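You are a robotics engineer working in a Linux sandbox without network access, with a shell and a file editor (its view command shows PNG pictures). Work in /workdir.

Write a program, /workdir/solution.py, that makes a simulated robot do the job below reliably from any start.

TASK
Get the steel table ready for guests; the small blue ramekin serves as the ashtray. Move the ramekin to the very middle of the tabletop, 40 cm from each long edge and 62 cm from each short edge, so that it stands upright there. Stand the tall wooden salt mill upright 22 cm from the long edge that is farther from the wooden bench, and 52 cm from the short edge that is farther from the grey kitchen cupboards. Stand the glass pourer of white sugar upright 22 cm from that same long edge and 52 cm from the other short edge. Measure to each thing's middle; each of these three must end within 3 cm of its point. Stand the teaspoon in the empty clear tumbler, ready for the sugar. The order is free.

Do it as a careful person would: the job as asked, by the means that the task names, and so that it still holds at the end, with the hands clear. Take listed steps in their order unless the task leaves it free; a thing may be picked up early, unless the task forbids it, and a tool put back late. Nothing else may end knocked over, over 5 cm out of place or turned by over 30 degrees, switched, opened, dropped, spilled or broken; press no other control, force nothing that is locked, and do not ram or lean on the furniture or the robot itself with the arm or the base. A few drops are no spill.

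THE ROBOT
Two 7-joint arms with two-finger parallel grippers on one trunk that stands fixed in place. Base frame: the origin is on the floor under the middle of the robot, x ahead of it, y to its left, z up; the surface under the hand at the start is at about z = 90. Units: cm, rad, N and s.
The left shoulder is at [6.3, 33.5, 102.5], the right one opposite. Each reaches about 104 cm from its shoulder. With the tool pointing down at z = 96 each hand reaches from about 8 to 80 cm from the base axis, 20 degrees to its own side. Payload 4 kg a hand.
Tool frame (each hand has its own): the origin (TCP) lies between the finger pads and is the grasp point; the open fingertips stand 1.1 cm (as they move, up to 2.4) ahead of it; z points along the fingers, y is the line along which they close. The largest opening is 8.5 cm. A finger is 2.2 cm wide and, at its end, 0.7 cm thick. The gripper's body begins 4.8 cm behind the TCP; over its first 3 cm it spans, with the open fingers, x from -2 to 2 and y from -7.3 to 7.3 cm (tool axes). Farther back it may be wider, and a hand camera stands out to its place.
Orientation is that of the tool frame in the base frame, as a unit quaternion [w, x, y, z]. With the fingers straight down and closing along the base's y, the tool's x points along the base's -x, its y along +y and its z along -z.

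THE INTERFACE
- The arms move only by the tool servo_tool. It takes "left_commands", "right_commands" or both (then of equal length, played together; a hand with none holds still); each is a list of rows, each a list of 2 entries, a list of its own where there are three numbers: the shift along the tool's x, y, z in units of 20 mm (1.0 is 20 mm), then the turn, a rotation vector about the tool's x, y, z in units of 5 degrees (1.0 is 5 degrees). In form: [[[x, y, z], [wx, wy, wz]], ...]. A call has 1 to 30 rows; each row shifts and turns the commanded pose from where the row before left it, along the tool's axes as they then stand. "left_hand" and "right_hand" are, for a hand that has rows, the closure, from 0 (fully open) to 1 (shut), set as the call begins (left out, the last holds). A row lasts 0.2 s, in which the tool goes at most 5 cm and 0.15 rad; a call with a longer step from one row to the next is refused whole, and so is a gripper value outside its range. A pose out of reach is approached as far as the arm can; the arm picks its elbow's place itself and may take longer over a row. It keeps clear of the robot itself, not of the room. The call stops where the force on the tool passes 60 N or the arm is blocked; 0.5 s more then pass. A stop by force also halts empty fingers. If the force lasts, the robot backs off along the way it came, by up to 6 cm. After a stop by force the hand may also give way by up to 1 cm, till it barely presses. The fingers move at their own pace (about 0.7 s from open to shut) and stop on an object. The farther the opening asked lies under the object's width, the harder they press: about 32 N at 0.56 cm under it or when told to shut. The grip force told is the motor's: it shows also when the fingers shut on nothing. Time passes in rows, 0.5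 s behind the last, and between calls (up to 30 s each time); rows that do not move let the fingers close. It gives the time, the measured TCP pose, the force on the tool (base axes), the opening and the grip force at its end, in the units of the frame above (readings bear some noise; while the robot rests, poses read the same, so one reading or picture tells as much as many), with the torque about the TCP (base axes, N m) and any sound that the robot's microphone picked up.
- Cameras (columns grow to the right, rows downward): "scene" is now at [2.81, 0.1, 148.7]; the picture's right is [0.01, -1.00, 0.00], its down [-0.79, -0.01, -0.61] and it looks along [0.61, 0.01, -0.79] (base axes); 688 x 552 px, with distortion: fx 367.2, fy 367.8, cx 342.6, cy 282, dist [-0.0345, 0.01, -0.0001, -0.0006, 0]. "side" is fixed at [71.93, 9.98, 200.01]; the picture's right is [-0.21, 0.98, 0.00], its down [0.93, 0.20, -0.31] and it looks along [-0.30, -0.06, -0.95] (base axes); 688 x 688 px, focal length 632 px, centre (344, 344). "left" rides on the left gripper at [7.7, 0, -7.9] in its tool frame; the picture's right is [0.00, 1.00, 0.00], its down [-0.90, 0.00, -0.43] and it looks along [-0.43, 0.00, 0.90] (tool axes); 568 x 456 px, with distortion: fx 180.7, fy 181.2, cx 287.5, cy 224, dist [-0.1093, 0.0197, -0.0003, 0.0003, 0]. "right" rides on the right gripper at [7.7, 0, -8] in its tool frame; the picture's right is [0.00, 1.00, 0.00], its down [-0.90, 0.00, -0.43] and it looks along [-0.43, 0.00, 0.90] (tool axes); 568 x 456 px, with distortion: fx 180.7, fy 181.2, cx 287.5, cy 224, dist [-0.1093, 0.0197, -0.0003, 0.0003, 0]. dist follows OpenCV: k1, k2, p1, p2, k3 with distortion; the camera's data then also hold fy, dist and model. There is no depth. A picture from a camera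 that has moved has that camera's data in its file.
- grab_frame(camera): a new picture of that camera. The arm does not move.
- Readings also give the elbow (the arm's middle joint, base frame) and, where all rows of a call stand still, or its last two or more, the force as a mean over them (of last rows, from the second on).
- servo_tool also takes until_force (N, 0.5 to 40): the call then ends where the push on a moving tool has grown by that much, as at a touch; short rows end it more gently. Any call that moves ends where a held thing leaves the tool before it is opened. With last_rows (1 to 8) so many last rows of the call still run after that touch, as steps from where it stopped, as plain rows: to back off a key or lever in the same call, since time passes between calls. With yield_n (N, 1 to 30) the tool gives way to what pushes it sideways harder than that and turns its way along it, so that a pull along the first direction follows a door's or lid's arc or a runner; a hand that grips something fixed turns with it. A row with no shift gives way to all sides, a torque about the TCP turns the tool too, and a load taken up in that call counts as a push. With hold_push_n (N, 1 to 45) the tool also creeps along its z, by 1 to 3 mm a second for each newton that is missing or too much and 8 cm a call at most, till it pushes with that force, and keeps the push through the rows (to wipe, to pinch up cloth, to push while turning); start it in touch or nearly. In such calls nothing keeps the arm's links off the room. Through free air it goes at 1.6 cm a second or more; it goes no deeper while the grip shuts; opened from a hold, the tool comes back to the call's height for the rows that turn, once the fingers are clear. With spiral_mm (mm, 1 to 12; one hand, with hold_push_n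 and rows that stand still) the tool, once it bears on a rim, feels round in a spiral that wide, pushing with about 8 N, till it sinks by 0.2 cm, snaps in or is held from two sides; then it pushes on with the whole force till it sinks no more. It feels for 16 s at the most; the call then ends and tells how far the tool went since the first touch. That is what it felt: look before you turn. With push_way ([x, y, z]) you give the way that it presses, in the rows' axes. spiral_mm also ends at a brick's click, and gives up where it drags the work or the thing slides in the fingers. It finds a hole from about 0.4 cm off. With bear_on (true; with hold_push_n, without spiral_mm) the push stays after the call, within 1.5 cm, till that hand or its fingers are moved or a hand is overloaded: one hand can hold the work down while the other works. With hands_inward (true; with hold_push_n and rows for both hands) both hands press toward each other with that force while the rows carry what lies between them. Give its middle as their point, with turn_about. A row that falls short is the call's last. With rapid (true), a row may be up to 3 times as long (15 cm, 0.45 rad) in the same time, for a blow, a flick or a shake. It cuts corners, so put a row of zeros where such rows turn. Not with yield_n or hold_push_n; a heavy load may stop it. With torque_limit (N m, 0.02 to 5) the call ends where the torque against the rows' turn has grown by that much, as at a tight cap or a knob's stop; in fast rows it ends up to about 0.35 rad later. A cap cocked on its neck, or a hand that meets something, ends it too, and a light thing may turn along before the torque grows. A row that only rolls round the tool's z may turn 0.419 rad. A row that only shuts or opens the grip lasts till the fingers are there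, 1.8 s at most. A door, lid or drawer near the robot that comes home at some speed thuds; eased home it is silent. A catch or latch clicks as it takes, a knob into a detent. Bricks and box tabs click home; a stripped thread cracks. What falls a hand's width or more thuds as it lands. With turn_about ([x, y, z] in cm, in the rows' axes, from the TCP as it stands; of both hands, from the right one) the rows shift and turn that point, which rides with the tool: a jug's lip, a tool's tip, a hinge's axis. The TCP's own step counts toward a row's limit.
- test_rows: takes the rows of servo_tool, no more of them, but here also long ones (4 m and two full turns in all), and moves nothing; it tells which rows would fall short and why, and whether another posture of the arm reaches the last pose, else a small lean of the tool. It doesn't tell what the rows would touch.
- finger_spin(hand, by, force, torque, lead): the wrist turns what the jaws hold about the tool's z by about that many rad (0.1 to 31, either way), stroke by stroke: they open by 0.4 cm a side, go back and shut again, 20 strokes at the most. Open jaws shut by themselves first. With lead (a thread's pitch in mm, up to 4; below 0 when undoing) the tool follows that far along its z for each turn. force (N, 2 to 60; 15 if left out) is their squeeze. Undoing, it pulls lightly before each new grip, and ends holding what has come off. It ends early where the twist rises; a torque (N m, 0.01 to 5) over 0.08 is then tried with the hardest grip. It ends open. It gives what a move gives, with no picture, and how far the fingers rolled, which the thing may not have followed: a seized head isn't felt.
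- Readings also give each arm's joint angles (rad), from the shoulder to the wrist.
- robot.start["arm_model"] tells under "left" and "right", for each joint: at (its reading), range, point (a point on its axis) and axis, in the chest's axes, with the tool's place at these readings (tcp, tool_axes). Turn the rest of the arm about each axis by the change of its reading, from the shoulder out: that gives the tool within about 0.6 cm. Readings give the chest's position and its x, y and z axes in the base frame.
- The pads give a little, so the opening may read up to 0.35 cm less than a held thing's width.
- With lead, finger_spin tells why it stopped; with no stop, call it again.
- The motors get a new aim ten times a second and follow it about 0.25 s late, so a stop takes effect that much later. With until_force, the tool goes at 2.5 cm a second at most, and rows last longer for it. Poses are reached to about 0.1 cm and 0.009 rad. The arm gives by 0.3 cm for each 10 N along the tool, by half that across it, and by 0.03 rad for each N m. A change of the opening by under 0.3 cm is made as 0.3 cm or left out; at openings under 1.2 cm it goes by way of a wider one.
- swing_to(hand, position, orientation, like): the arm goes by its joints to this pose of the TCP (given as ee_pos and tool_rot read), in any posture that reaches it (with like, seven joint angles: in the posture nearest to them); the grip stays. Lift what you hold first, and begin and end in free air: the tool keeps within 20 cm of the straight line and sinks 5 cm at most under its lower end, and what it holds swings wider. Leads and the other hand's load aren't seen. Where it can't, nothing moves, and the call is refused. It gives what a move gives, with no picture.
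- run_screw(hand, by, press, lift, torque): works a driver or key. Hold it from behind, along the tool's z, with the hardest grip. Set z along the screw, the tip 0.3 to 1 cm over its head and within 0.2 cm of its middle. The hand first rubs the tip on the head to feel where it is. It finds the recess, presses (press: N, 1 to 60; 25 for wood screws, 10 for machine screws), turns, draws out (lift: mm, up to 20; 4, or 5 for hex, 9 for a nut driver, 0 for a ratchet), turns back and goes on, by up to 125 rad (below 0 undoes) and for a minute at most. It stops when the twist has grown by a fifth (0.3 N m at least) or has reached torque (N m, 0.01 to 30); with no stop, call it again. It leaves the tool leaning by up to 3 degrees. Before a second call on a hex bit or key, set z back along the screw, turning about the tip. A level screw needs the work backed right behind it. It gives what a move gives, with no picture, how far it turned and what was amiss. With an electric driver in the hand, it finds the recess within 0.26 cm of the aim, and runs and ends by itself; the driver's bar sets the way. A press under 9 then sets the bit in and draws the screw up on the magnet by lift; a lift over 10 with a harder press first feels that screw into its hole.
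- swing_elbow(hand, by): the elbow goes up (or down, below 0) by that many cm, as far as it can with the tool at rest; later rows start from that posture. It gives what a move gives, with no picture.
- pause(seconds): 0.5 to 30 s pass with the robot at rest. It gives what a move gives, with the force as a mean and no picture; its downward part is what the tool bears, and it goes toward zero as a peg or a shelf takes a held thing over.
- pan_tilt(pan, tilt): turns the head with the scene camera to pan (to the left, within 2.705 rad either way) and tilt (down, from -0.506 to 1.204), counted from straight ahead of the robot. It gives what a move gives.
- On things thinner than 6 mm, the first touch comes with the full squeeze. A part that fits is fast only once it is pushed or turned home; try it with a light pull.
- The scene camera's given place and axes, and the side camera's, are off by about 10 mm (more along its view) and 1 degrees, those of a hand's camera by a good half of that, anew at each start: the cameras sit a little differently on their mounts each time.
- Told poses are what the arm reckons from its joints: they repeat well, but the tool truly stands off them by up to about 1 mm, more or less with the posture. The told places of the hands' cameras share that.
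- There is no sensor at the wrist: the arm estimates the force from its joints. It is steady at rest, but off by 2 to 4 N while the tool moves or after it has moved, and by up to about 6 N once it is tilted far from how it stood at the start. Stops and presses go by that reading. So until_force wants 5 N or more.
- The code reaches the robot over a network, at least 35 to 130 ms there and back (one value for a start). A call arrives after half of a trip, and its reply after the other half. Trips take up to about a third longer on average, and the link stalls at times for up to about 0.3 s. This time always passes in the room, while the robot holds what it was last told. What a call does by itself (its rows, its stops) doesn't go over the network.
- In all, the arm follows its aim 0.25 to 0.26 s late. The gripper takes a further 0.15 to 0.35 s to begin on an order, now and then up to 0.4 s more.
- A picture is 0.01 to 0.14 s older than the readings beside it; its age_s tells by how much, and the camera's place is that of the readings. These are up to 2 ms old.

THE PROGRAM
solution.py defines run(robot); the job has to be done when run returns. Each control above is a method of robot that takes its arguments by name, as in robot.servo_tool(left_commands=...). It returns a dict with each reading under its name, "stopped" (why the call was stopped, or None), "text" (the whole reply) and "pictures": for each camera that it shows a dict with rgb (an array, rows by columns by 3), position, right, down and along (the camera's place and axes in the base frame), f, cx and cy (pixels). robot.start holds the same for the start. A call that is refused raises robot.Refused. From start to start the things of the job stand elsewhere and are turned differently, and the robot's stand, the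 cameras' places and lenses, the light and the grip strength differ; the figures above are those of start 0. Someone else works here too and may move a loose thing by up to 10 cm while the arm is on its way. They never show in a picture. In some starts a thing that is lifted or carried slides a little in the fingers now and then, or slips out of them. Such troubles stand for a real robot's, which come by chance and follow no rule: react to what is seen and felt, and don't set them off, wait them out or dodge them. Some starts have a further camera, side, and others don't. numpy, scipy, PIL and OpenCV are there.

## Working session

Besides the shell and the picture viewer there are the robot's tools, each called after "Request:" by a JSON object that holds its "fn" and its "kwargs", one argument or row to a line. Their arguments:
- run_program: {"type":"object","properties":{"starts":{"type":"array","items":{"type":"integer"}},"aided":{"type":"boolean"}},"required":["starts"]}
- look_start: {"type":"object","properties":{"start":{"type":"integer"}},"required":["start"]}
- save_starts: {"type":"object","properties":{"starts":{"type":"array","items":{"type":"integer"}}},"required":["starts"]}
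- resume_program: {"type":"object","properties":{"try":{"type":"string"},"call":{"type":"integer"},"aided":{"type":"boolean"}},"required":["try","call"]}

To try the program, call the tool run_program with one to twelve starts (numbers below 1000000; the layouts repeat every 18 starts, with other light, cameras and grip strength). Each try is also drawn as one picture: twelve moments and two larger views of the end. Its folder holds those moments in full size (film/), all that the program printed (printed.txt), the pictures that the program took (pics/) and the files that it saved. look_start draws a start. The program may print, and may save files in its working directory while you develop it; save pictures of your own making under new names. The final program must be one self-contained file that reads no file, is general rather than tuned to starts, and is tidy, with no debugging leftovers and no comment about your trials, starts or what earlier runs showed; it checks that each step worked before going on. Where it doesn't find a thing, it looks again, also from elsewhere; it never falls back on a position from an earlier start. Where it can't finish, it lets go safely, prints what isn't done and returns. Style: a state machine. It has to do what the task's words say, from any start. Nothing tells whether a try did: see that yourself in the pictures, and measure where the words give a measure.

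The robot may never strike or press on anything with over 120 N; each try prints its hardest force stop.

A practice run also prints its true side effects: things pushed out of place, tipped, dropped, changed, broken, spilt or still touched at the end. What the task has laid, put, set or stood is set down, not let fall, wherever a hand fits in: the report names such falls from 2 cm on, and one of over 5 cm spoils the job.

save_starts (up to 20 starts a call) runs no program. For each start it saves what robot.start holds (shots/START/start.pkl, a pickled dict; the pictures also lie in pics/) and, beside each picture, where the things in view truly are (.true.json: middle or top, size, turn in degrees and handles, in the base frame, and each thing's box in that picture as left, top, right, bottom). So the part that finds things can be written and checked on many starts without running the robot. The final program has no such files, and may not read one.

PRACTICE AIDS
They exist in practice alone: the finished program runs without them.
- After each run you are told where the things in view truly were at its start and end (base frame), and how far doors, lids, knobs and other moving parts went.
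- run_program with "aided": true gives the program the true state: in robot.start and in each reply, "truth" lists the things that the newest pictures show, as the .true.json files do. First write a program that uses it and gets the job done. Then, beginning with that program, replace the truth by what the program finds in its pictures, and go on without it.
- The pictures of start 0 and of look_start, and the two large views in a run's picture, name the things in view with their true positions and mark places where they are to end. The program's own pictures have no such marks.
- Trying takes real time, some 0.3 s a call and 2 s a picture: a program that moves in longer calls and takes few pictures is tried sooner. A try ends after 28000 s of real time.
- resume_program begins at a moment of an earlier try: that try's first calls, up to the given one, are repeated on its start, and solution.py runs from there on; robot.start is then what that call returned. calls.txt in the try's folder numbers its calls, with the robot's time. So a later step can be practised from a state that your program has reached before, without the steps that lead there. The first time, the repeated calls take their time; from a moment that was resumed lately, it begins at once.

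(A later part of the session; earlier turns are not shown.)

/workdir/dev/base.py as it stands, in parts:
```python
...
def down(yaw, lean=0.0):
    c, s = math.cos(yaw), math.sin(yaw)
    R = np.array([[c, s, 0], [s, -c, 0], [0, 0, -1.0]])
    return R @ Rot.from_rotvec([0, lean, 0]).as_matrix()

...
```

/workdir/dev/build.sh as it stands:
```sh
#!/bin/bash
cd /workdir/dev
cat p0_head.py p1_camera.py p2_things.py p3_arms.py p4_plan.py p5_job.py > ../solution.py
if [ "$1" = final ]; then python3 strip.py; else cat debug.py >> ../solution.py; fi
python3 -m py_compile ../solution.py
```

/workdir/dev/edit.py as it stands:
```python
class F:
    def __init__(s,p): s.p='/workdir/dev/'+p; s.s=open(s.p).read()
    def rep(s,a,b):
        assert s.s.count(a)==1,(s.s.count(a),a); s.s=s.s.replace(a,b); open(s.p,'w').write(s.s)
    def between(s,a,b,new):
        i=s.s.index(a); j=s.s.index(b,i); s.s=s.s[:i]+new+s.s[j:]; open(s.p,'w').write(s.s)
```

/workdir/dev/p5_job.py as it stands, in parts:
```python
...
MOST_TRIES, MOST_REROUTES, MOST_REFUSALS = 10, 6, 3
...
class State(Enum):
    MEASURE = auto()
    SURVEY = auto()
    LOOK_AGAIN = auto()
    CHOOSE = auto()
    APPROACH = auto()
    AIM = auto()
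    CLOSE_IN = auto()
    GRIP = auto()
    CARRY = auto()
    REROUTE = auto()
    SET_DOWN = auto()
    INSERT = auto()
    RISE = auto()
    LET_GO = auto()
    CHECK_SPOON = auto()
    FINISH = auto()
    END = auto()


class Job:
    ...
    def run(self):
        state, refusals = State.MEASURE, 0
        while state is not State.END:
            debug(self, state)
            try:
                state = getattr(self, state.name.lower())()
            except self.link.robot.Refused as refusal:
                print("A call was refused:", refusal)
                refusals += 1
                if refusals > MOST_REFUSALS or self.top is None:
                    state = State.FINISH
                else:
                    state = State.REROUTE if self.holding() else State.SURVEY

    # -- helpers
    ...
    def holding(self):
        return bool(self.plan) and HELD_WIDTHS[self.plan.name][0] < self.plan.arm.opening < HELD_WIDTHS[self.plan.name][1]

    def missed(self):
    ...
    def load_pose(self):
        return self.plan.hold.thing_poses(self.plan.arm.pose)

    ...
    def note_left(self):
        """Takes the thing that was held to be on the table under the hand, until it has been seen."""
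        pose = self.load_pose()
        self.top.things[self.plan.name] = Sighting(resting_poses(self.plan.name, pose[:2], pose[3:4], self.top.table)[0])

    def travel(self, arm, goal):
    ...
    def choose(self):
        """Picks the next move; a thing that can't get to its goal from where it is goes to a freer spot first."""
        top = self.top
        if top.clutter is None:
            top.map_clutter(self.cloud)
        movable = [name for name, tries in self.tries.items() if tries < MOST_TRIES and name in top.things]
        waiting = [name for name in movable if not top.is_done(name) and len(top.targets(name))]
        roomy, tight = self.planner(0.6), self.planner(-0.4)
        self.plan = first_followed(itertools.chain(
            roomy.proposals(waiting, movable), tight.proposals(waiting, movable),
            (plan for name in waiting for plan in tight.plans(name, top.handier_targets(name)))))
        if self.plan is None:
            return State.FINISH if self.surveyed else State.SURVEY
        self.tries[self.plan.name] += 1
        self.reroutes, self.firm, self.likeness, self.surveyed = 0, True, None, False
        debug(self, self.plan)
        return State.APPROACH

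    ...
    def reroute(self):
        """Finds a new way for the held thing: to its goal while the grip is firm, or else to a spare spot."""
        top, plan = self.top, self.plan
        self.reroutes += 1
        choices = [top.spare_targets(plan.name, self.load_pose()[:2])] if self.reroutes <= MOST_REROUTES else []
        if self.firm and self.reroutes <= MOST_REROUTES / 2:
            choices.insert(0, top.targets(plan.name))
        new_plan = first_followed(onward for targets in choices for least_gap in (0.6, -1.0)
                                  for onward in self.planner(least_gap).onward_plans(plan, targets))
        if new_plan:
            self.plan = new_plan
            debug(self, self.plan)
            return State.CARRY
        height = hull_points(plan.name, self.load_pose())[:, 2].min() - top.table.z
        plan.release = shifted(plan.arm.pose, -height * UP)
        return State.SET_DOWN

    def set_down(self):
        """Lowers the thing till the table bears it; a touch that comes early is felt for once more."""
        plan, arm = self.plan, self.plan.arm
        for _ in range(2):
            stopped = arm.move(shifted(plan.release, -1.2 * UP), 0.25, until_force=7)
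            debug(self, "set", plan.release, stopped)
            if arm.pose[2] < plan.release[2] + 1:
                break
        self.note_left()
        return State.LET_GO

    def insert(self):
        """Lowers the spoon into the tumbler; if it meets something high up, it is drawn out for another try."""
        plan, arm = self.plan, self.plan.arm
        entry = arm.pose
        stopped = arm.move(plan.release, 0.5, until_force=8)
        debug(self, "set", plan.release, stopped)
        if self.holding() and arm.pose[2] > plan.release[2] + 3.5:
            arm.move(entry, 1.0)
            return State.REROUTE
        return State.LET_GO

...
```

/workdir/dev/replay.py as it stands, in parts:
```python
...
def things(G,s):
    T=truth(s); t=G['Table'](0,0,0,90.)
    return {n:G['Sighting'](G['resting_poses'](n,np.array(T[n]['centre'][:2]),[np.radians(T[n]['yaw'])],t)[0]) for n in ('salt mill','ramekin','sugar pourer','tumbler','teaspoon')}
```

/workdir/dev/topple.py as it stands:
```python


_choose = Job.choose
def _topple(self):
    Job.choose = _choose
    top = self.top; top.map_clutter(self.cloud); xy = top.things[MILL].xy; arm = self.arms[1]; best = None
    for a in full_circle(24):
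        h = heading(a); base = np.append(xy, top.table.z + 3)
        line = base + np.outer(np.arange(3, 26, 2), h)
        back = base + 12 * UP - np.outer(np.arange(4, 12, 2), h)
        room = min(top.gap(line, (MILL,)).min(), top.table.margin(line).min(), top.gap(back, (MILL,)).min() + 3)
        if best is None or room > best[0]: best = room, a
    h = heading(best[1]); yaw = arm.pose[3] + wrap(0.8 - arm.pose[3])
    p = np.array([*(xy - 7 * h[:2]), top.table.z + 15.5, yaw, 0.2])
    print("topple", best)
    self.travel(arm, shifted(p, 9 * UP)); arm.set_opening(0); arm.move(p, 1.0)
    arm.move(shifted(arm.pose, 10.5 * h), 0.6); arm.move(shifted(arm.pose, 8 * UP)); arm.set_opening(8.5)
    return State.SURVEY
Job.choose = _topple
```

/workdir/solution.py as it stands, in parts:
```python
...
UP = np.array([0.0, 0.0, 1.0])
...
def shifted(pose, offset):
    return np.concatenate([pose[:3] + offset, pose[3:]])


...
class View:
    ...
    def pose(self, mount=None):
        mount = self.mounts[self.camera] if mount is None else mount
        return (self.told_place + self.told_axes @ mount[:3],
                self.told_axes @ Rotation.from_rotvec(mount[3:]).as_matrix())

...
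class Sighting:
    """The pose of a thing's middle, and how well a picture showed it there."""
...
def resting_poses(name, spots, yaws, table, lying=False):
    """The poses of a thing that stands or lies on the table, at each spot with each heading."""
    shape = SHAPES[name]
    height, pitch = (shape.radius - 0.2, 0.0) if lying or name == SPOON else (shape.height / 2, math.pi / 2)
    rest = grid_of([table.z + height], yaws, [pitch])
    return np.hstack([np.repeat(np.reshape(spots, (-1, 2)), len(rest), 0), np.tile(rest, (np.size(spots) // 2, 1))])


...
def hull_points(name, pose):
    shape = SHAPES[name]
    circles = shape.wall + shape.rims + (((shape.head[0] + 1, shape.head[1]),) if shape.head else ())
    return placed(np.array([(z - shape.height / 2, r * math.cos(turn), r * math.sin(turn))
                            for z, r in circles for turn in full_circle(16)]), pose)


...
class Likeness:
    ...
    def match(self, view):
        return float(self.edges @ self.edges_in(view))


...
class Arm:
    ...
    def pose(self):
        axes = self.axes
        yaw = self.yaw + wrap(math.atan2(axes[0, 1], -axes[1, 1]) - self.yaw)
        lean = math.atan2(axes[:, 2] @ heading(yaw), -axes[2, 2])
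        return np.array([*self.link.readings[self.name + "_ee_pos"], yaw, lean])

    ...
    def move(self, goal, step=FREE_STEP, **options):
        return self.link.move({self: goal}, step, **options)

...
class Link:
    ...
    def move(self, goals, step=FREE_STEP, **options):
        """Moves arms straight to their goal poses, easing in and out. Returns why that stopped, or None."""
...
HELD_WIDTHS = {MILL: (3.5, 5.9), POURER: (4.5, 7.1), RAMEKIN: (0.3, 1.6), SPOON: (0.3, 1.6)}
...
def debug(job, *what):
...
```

Request:
{"fn": "run_program", "kwargs": {
  "starts": [36,38,42,46]
}}

```text
start 36: the program ran to its end; ended at 362 s after 243 calls; force stops 0; side effects: none; picture: runs/014_start36/film.png
truly, at the start (base frame, cm): ramekin middle [52.1, 0.4, 92.3], turned -163.0 degrees; steel table top [70.0, 0.0, 90.0], turned -90.0 degrees; salt mill middle [54.5, -23.0, 99.0], turned -91.0 degrees; sugar pourer middle [38.0, 43.1, 96.7], turned -113.0 degrees; teaspoon middle [39.3, 6.2, 90.7], turned -51.0 degrees; tumbler middle [33.9, -33.3, 94.6], turned 171.0 degrees; basil sprig middle [61.2, 36.3, 99.7], turned -111.0 degrees; basil sprig middle [57.0, 42.6, 98.9], turned -85.0 degrees
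truly, at the end (base frame, cm): ramekin middle [70.5, 0.6, 92.3], turned -157.0 degrees; steel table top [70.0, 0.0, 90.0], turned -90.0 degrees; salt mill middle [52.0, 10.2, 99.0], turned -9.0 degrees; sugar pourer middle [52.3, -10.0, 96.7], turned -121.0 degrees; teaspoon middle [34.3, -32.0, 96.8], turned -89.0 degrees; tumbler middle [33.9, -33.3, 94.6], turned 171.0 degrees; basil sprig middle [60.3, 45.4, 99.9], turned -103.0 degrees; basil sprig middle [57.0, 42.6, 98.9], turned -85.0 degrees
truly, parts that move: kitchen scale tare button slides from 0 (shut) to 2 (open) mm: -0 at the start, -0 to -0 on the way, -0 at the end
topple (np.float64(8.469509361448113), np.float64(4.1887902047863905))
The table is ready.

start 38: the program ran to its end; ended at 304 s after 193 calls; force stops 0; side effects: none; picture: runs/014_start38/film.png
truly, at the start (base frame, cm): ramekin middle [58.6, 5.8, 92.3], turned -49.0 degrees; steel table top [75.0, 0.0, 90.0], turned -90.0 degrees; salt mill middle [58.6, -14.0, 99.0], turned -2.0 degrees; sugar pourer middle [51.3, 36.8, 96.7], turned 175.0 degrees; teaspoon middle [39.8, 7.1, 90.7], turned 112.0 degrees; tumbler middle [51.5, -52.7, 94.6], turned -80.0 degrees; basil sprig middle [66.2, 36.3, 99.7], turned -111.0 degrees; basil sprig middle [62.0, 42.6, 98.9], turned -85.0 degrees
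truly, at the end (base frame, cm): ramekin middle [75.5, 0.6, 92.3], turned -42.0 degrees; steel table top [75.0, 0.0, 90.0], turned -90.0 degrees; salt mill middle [57.2, 10.1, 99.0], turned 99.0 degrees; sugar pourer middle [57.3, -9.8, 96.7], turned 175.0 degrees; teaspoon middle [51.8, -53.9, 96.7], turned 102.0 degrees; tumbler middle [51.5, -52.7, 94.6], turned -80.0 degrees
truly, parts that move: kitchen scale tare button slides from 0 (shut) to 2 (open) mm: -0 at the start, -0 to -0 on the way, -0 at the end
topple (np.float64(10.198039027185569), np.float64(4.1887902047863905))
The table is ready.

start 42: the program ran to its end; ended at 359 s after 221 calls; force stops 0; side effects: none; picture: runs/014_start42/film.png
truly, at the start (base frame, cm): ramekin middle [35.8, 22.6, 92.3], turned 101.0 degrees; steel table top [70.0, 0.0, 90.0], turned -90.0 degrees; salt mill middle [36.0, -31.7, 99.0], turned 42.0 degrees; sugar pourer middle [49.6, 20.0, 96.7], turned -178.0 degrees; teaspoon middle [35.8, 7.6, 90.7], turned -51.0 degrees; tumbler middle [56.7, -41.6, 94.6], turned -14.0 degrees; basil sprig middle [61.2, 36.3, 99.7], turned -111.0 degrees; basil sprig middle [57.0, 42.6, 98.9], turned -85.0 degrees
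truly, at the end (base frame, cm): ramekin middle [70.2, 0.5, 92.3], turned 104.0 degrees; steel table top [70.0, 0.0, 90.0], turned -90.0 degrees; salt mill middle [52.0, 10.1, 99.0], turned 81.0 degrees; sugar pourer middle [52.2, -9.9, 96.7], turned -148.0 degrees; teaspoon middle [57.1, -40.4, 96.7], turned -106.0 degrees; tumbler middle [56.7, -41.6, 94.6], turned -14.0 degrees; basil sprig middle [60.3, 45.4, 99.9], turned -103.0 degrees; basil sprig middle [57.0, 42.6, 98.9], turned -85.0 degrees
truly, parts that move: kitchen scale tare button slides from 0 (shut) to 2 (open) mm: -0 at the start, -0 to -0 on the way, -0 at the end
topple (np.float64(8.06225774829855), np.float64(0.7853981633974483))
The table is ready.

start 46: the program ran to its end; ended at 345 s after 205 calls; force stops 0; side effects: none; picture: runs/014_start46/film.png
truly, at the start (base frame, cm): ramekin middle [50.7, 17.9, 92.3], turned -146.0 degrees; steel table top [70.0, 0.0, 90.0], turned -90.0 degrees; salt mill middle [33.1, -8.6, 99.0], turned -158.0 degrees; sugar pourer middle [46.3, 39.1, 96.7], turned 161.0 degrees; teaspoon middle [47.7, 0.4, 90.7], turned 159.0 degrees; tumbler middle [52.1, -45.9, 94.6], turned 19.0 degrees; basil sprig middle [61.2, 36.3, 99.7], turned -111.0 degrees; basil sprig middle [57.0, 42.6, 98.9], turned -85.0 degrees; basil sprig middle [60.3, 45.4, 99.9], turned -103.0 degrees; basil sprig middle [67.7, 39.4, 98.6], turned -92.0 degrees
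truly, at the end (base frame, cm): ramekin middle [70.6, 0.6, 92.3], turned -139.0 degrees; steel table top [70.0, 0.0, 90.0], turned -90.0 degrees; salt mill middle [52.1, 10.0, 99.0], turned -147.0 degrees; sugar pourer middle [52.2, -9.8, 96.7], turned 161.0 degrees; teaspoon middle [52.4, -44.6, 96.7], turned -121.0 degrees; tumbler middle [52.1, -45.9, 94.6], turned 19.0 degrees; basil sprig middle [60.3, 45.4, 99.9], turned -103.0 degrees; basil sprig middle [57.0, 42.6, 98.9], turned -85.0 degrees
truly, parts that move: kitchen scale tare button slides from 0 (shut) to 2 (open) mm: -0 at the start, -0 to -0 on the way, -0 at the end
topple (np.float64(5.6522023210972065), np.float64(5.759586531581287))
The table is ready.
```

```bash
cd /workdir && for s in 36 38 42 46; do echo "== $s"; grep -E "PLAN|REROUTE|RISE|LOOK_AGAIN|short" runs/014_start$s/log.txt | sed -E 's/ +/ /g' | cut -c1-190; grep -E "seen sal" runs/014_start$s/log.txt | sed -n 2p; done; grep -A60 "PLAN salt" runs/014_start36/log.txt | grep -E " (leg|like|set|down|shut|seen sal\([^r]*$)" | head -30 | cut -c1-220
```

```text
== 36
 59.5 #24 PLAN ramekin right lean 20 side 1 cost 11.7 grasp [49.42 3.28 94.47 0.79 0.35] release [67.42 3.05 94.47 0.79 0.35] legs 3 top 3.5 
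 118.6 #55 PLAN salt mill right lean 12 side 1 cost 13.4 grasp [ 49.71 -34.45 92.7 1.1 0.21] release [ 52.21 10.13 101.47 2.62 -1.36] legs 5 top 12.3 
 184.1 #94 PLAN teaspoon right lean 10 side 1 cost 9.6 grasp [38.36 7.76 92.58 -0.88 0.17] release [ 34.44 -33.24 99.95 -1.57 -0.92] legs 4 top 19.0 
 241.4 #132 PLAN sugar pourer left lean 20 side 1 cost 1.0 grasp [ 38.16 43.03 100.57 0. 0.35] release [ 52.38 -9.93 100.57 0. 0.35] legs 6 top 3.5 
 262.0 #153 State.REROUTE | J [ 0.29 -0.16 0.18 2.09 0.08 0.86 -0.14] [-0.53 -0.1 0.36 1.41 0.05 1.62 -0.04]
 262.0 #153 PLAN sugar pourer left lean 20 side 1 cost 0.1 grasp [ 39.55 30.95 103.88 -0. 0.35] release [ 39.57 30.95 100.57 0. 0.35] legs 1 top 0.2 
 275.2 #163 PLAN sugar pourer left lean 20 side 1 cost 1.2 grasp [ 39.12 31.5 100.57 -0.52 0.35] release [ 52.38 -9.93 100.57 -0.52 0.35] legs 6 top 3.5 
 299.7 #187 State.REROUTE | J [ 0.68 0.04 0.11 1.9 0.01 0.85 -0.05] [-0.53 -0.1 0.36 1.41 0.05 1.62 -0.04]
 299.7 #187 PLAN sugar pourer left lean 20 side 1 cost 0.3 grasp [ 41.3 10.58 104.11 -0.52 0.36] release [ 41.32 10.57 100.57 -0.79 0.35] legs 1 top -0.0 
 318.2 #199 PLAN sugar pourer right lean 28 side 1 cost 0.8 grasp [ 41.49 10.92 100.57 0.52 0.49] release [ 52.38 -9.93 100.57 0.52 0.49] legs 4 top 3.5 
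  59.5 #24 seen sal(50.9 -32.3 243/0 s0.75) ram(52.4 0.3 s0.75) sug(38.2 43.0 s0.81) tum(34.5 -33.6 s0.86) tea(39.6 6.3 310/0 s0.65) 
== 38
 60.1 #24 PLAN ramekin right lean 28 side 1 cost 11.4 grasp [56.06 8.98 94.43 0.79 0.49] release [72.32 3.17 94.43 0.79 0.49] legs 3 top 3.5 
 122.0 #55 PLAN teaspoon right lean 10 side 1 cost 10.2 grasp [41.08 5.33 92.54 1.95 0.17] release [ 51.6 -52.4 100.15 1.83 -1.04] legs 6 top 19.4 
 193.1 #99 PLAN salt mill right lean 24 side 1 cost 13.0 grasp [ 51.15 -24.21 92.74 0.93 0.42] release [ 57.06 10.32 101.43 2.62 -1.15] legs 5 top 12.2 
 249.7 #137 PLAN sugar pourer left lean 28 side 1 cost 2.8 grasp [ 51.48 37. 100.53 0. 0.49] release [ 57.26 -9.79 100.53 0. 0.49] legs 6 top 3.5 
 255.9 #143 PLAN sugar pourer left lean 28 side 1 cost 2.6 grasp [ 51.99 30.88 100.53 -0.26 0.49] release [ 57.26 -9.79 100.53 -0.26 0.49] legs 5 top 3.5 
 260.2 #147 PLAN sugar pourer left lean 28 side 1 cost 2.9 grasp [ 52.24 28.33 100.53 -0.26 0.49] release [ 57.26 -9.79 100.53 -0.26 0.49] legs 6 top 3.5 
  60.1 #24 seen sal(52.7 -22.2 233/0 s0.65) ram(59.0 6.0 s0.64) sug(51.3 36.9 s0.61) tum(51.6 -52.5 s0.60) tea(40.3 7.3 112/0 s0.49) 
== 42
 60.4 #24 PLAN ramekin right lean 20 side 1 cost 17.3 grasp [32.27 24.64 94.4 1.05 0.35] release [66.57 2.3 94.4 1.05 0.35] legs 5 top 3.5 
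 143.4 #64 PLAN salt mill right lean 24 side -1 cost 13.0 grasp [ 44.03 -22.18 92.71 0.92 -0.42] release [ 52.13 9.96 101.4 1.57 1.15] legs 5 top 12.2 
 184.5 #92 State.REROUTE | J [-0.16 -0.14 0.66 1.42 0.11 1.63 -0.11] [ 0.1 0.55 -0.69 1.38 0.12 1.04 0.69]
 184.5 #92 PLAN salt mill right lean 24 side -1 cost 1.4 grasp [ 50.21 1.96 102.54 1.41 0.37] release [ 49.94 0.15 101.4 1.57 1.15] legs 3 top 2.4 
 217.5 #110 PLAN teaspoon right lean 10 side 1 cost 9.4 grasp [34.57 9.25 92.51 -0.87 0.17] release [ 56.91 -41.34 99.88 -1.83 -0.92] legs 5 top 19.0 
 276.2 #151 PLAN salt mill right lean 20 side 1 cost 0.2 grasp [ 50.03 0.11 104.1 1.31 0.35] release [ 52.13 10.17 104.1 1.31 0.35] legs 2 top 3.5 
 312.7 #175 PLAN sugar pourer left lean 20 side 1 cost 4.8 grasp [ 49.65 20.11 100.5 -0.52 0.35] release [ 52.19 -9.83 100.5 0. 0.35] legs 6 top 3.5 
  60.4 #24 seen sal(42.5 -24.2 53/0 s0.78) ram(35.9 22.6 s0.79) sug(49.6 20.1 s0.65) tum(56.8 -41.8 s0.62) tea(36.0 7.5 310/0 s0.70) 
== 46
 62.3 #26 PLAN teaspoon right lean 10 side 1 cost 10.1 grasp [50.11 -0.27 92.53 2.77 0.17] release [ 52.12 -46.09 99.9 2.36 -0.92] legs 6 top 19.0 
 118.2 #45 PLAN teaspoon right lean 0 side -1 cost 14.0 grasp [55.22 -1.36 92.37 -0.37 -0. ] release [ 51.95 -45.39 99.85 1.05 1.09] legs 5 top 19.1 
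 190.2 #87 PLAN ramekin right lean 20 side 1 cost 18.1 grasp [48.88 21.48 94.42 0.52 0.35] release [68.17 3.66 94.42 0.52 0.35] legs 4 top 3.5 
 240.7 #123 PLAN salt mill right lean 24 side 1 cost 11.5 grasp [ 42.75 -17.01 92.73 2.4 0.42] release [ 52.08 10.21 101.42 2.62 -1.15] legs 4 top 12.2 
 300.2 #160 PLAN sugar pourer left lean 28 side 1 cost 6.5 grasp [ 46.42 39.19 100.52 0. 0.49] release [ 52.22 -9.89 100.52 0. 0.49] legs 6 top 3.5 
  62.3 #26 seen sal(40.9 -15.3 317/0 s0.78) ram(51.0 17.9 s0.81) sug(46.4 39.2 s0.69) tum(51.8 -45.8 s0.66) tea(48.1 0.5 158/0 s0.62) 
 118.6 #55 PLAN salt mill right lean 12 side 1 cost 13.4 grasp [ 49.71 -34.45  92.7    1.1    0.21] release [ 52.21  10.13 101.47   2.62  -1.36] legs 5 top 12.3 
 134.7 #60 seen sal(50.4 -32.1 245/0 s0.66) 
 137.5 #64 seen sal(50.4 -32.1 245/0 s0.67) 
 140.8 #65 down [ 49.36 -34.32  92.7    1.13   0.21] | at [ 49.31 -34.28  92.68   1.12   0.2 ] F [2.7, 0.1, 0.6] w 8.52
 143.0 #66 shut | at [ 49.33 -34.3   92.72   1.13   0.21] F [2.2, 0.5, 0.3] w 4.63
 143.0 #67 like None 
 144.5 #68 leg None | at [ 49.37 -34.33  94.74   1.13   0.2 ] F [1.4, 0.6, -3.5] w 4.63
 144.5 #70 like 0.92 
 146.7 #71 leg None | at [ 49.65 -34.46 100.18   1.11   0.21] F [1.0, 0.3, -3.1] w 4.6
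 146.7 #73 like 0.9 
 149.5 #74 leg None | at [ 50.35 -23.21 100.14   1.48   0.21] F [-1.3, 2.0, 0.2] w 4.6
 149.5 #76 like 0.85 
 152.3 #77 leg None | at [ 50.97 -12.18 100.19   1.86   0.2 ] F [0.3, -1.3, -1.5] w 4.6
 152.3 #79 like 0.75 
 155.9 #80 leg None | at [ 51.58  -1.06 102.68   2.24  -0.58] F [1.2, 0.9, -2.2] w 4.6
 155.9 #82 like 0.71 
 159.6 #83 leg None | at [ 52.17  10.21 104.88   2.62  -1.36] F [1.8, 1.7, -1.5] w 4.6
 159.6 #85 like 0.7 
 164.7 #86 set [ 52.21  10.13 101.47   2.62  -1.36] stopped in row 20 (right hand): touch;  | at [ 52.14  10.16 100.96   2.62  -1.36] F [1.5, 3.0, 3.5] w 4.6
 184.1 #94 PLAN teaspoon right lean 10 side 1 cost 9.6 grasp [38.36  7.76 92.58 -0.88  0.17] release [ 34.44 -33.24  99.95  -1.57  -0.92] legs 4 top 19.0 
 205.1 #105 down [38.32  7.87 92.58 -0.89  0.17] | at [38.34  7.9  92.36 -0.89  0.17] F [1.5, 1.8, 2.9] w 4.08
 206.7 #106 shut | at [38.27  7.9  92.55 -0.89  0.17] F [-1.0, 0.2, 4.8] w 0.76
 206.7 #107 like None 
 208.2 #108 leg None | at [38.29  7.86 94.38 -0.9   0.17] F [1.3, 1.7, -0.9] w 0.76
 208.2 #110 like 0.88 
```

View /workdir/runs/014_start42/film.png

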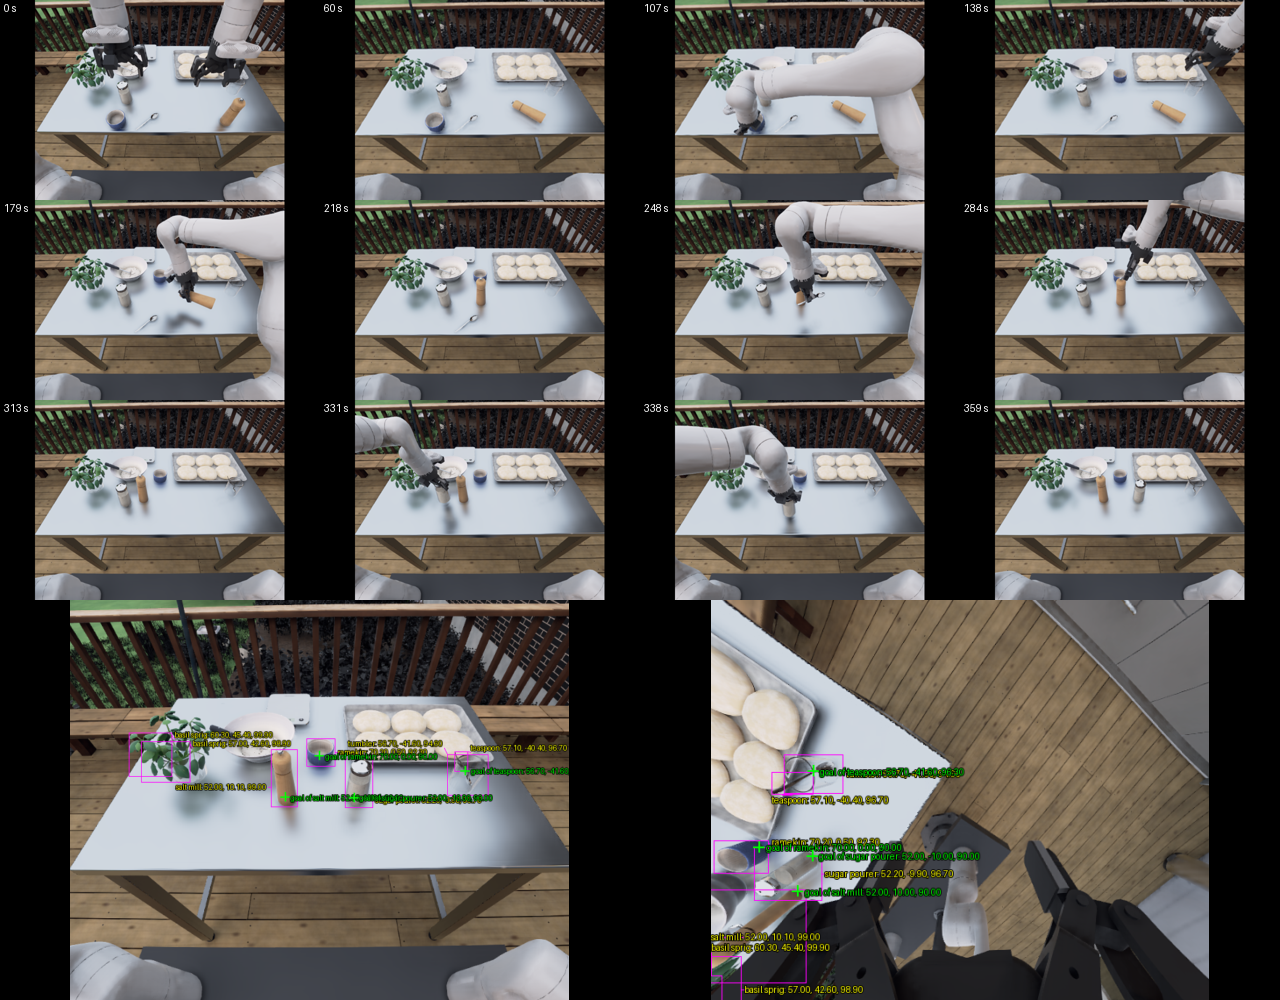

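```bash
cd /workdir/dev && python3 - <<'E'
from edit import F
f=F('p5_job.py')
f.rep('''                if refusals > MOST_REFUSALS or self.top is None:
                    state = State.FINISH
                else:
                    state = State.REROUTE if self.holding() else State.SURVEY
''','''                if self.holding() and refusals <= 2 * MOST_REFUSALS:
                    state = State.REROUTE if refusals <= MOST_REFUSALS else State.ABANDON
                else:
                    state = State.SURVEY if self.top and refusals <= MOST_REFUSALS else State.FINISH
''')
f.rep('''    SET_DOWN = auto()
''','''    ABANDON = auto()
    SET_DOWN = auto()
''')
f.rep('''        if new_plan:
            self.plan = new_plan
            debug(self, self.plan)
            return State.CARRY
        height = hull_points(plan.name, self.load_pose())[:, 2].min() - top.table.z
        plan.release''','''        if new_plan is None:
            return State.ABANDON
        self.plan = new_plan
        debug(self, self.plan)
        return State.CARRY

    def abandon(self):
        """With no way on, the held thing is to go straight down."""
        plan = self.plan
        height = hull_points(plan.name, self.load_pose())[:, 2].min() - self.top.table.z
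        plan.release''')
f.rep('''        return bool(self.plan) and HELD_WIDTHS[self.plan.name][0] < self.plan.arm.opening < HELD_WIDTHS[self.plan.name][1]
''','''        if self.plan is None:
            return False
        least, most = HELD_WIDTHS[self.plan.name]
        return least < self.plan.arm.opening < most
''')
f.rep('''        pose = self.load_pose()
        self.top.things[self.plan.name] = Sighting(resting_poses(self.plan.name, pose[:2], pose[3:4], self.top.table)[0])
''','''        name, pose = self.plan.name, self.load_pose()
        self.top.things[name] = Sighting(resting_poses(name, pose[:2], pose[3:4], self.top.table)[0])
''')
f.rep('''            stopped = arm.move(shifted(plan.release, -1.2 * UP), 0.25, until_force=7)
            debug(self, "set", plan.release, stopped)
''','''            arm.move(shifted(plan.release, -1.2 * UP), 0.25, until_force=7)
            debug(self, "set", plan.release, str(self.link.readings["stopped"]))
''')
f.rep('''        stopped = arm.move(plan.release, 0.5, until_force=8)
        debug(self, "set", plan.release, stopped)
''','''        arm.move(plan.release, 0.5, until_force=8)
        debug(self, "set", plan.release, str(self.link.readings["stopped"]))
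''')
E
cat > strip.py <<'E'
import re
s=open('../solution.py').read()
s=''.join(l for l in s.splitlines(True) if not re.match(r'\s*debug\(',l))
assert 'debug' not in s
open('../solution.py','w').write(s)
print('long lines:',[i+1 for i,l in enumerate(s.split('\n')) if len(l)>120], 'lines',s.count('\n'))
E
./build.sh final; python3 - <<'E'
import ast,re
s=open('/workdir/solution.py').read(); t=ast.parse(s)
names=set()
for n in ast.walk(t):
    if isinstance(n,(ast.FunctionDef,ast.ClassDef)): names.add(n.name)
    if isinstance(n,ast.Name) and isinstance(n.ctx,ast.Store): names.add(n.id)
    if isinstance(n,ast.Attribute) and isinstance(n.ctx,ast.Store): names.add(n.attr)
print([n for n in names if len(re.findall(r'\b'+n+r'\b',s))<2])
for f in ast.walk(t):
    if isinstance(f,ast.FunctionDef):
        st={n.id for n in ast.walk(f) if isinstance(n,ast.Name) and isinstance(n.ctx,ast.Store)}|{a.arg for a in f.args.args}
        ld={n.id for n in ast.walk(f) if isinstance(n,ast.Name) and isinstance(n.ctx,ast.Load)}
        if st-ld-{'_','self'}: print(f.name,st-ld-{'_','self'})
E
./build.sh
```

```text
long lines: [] lines 1611
['finish', 'survey', 'look_again', 'close_in', 'aim', 'reroute', 'check_spoon', 'choose', 'let_go', 'measure', 'abandon', 'set_down']
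```

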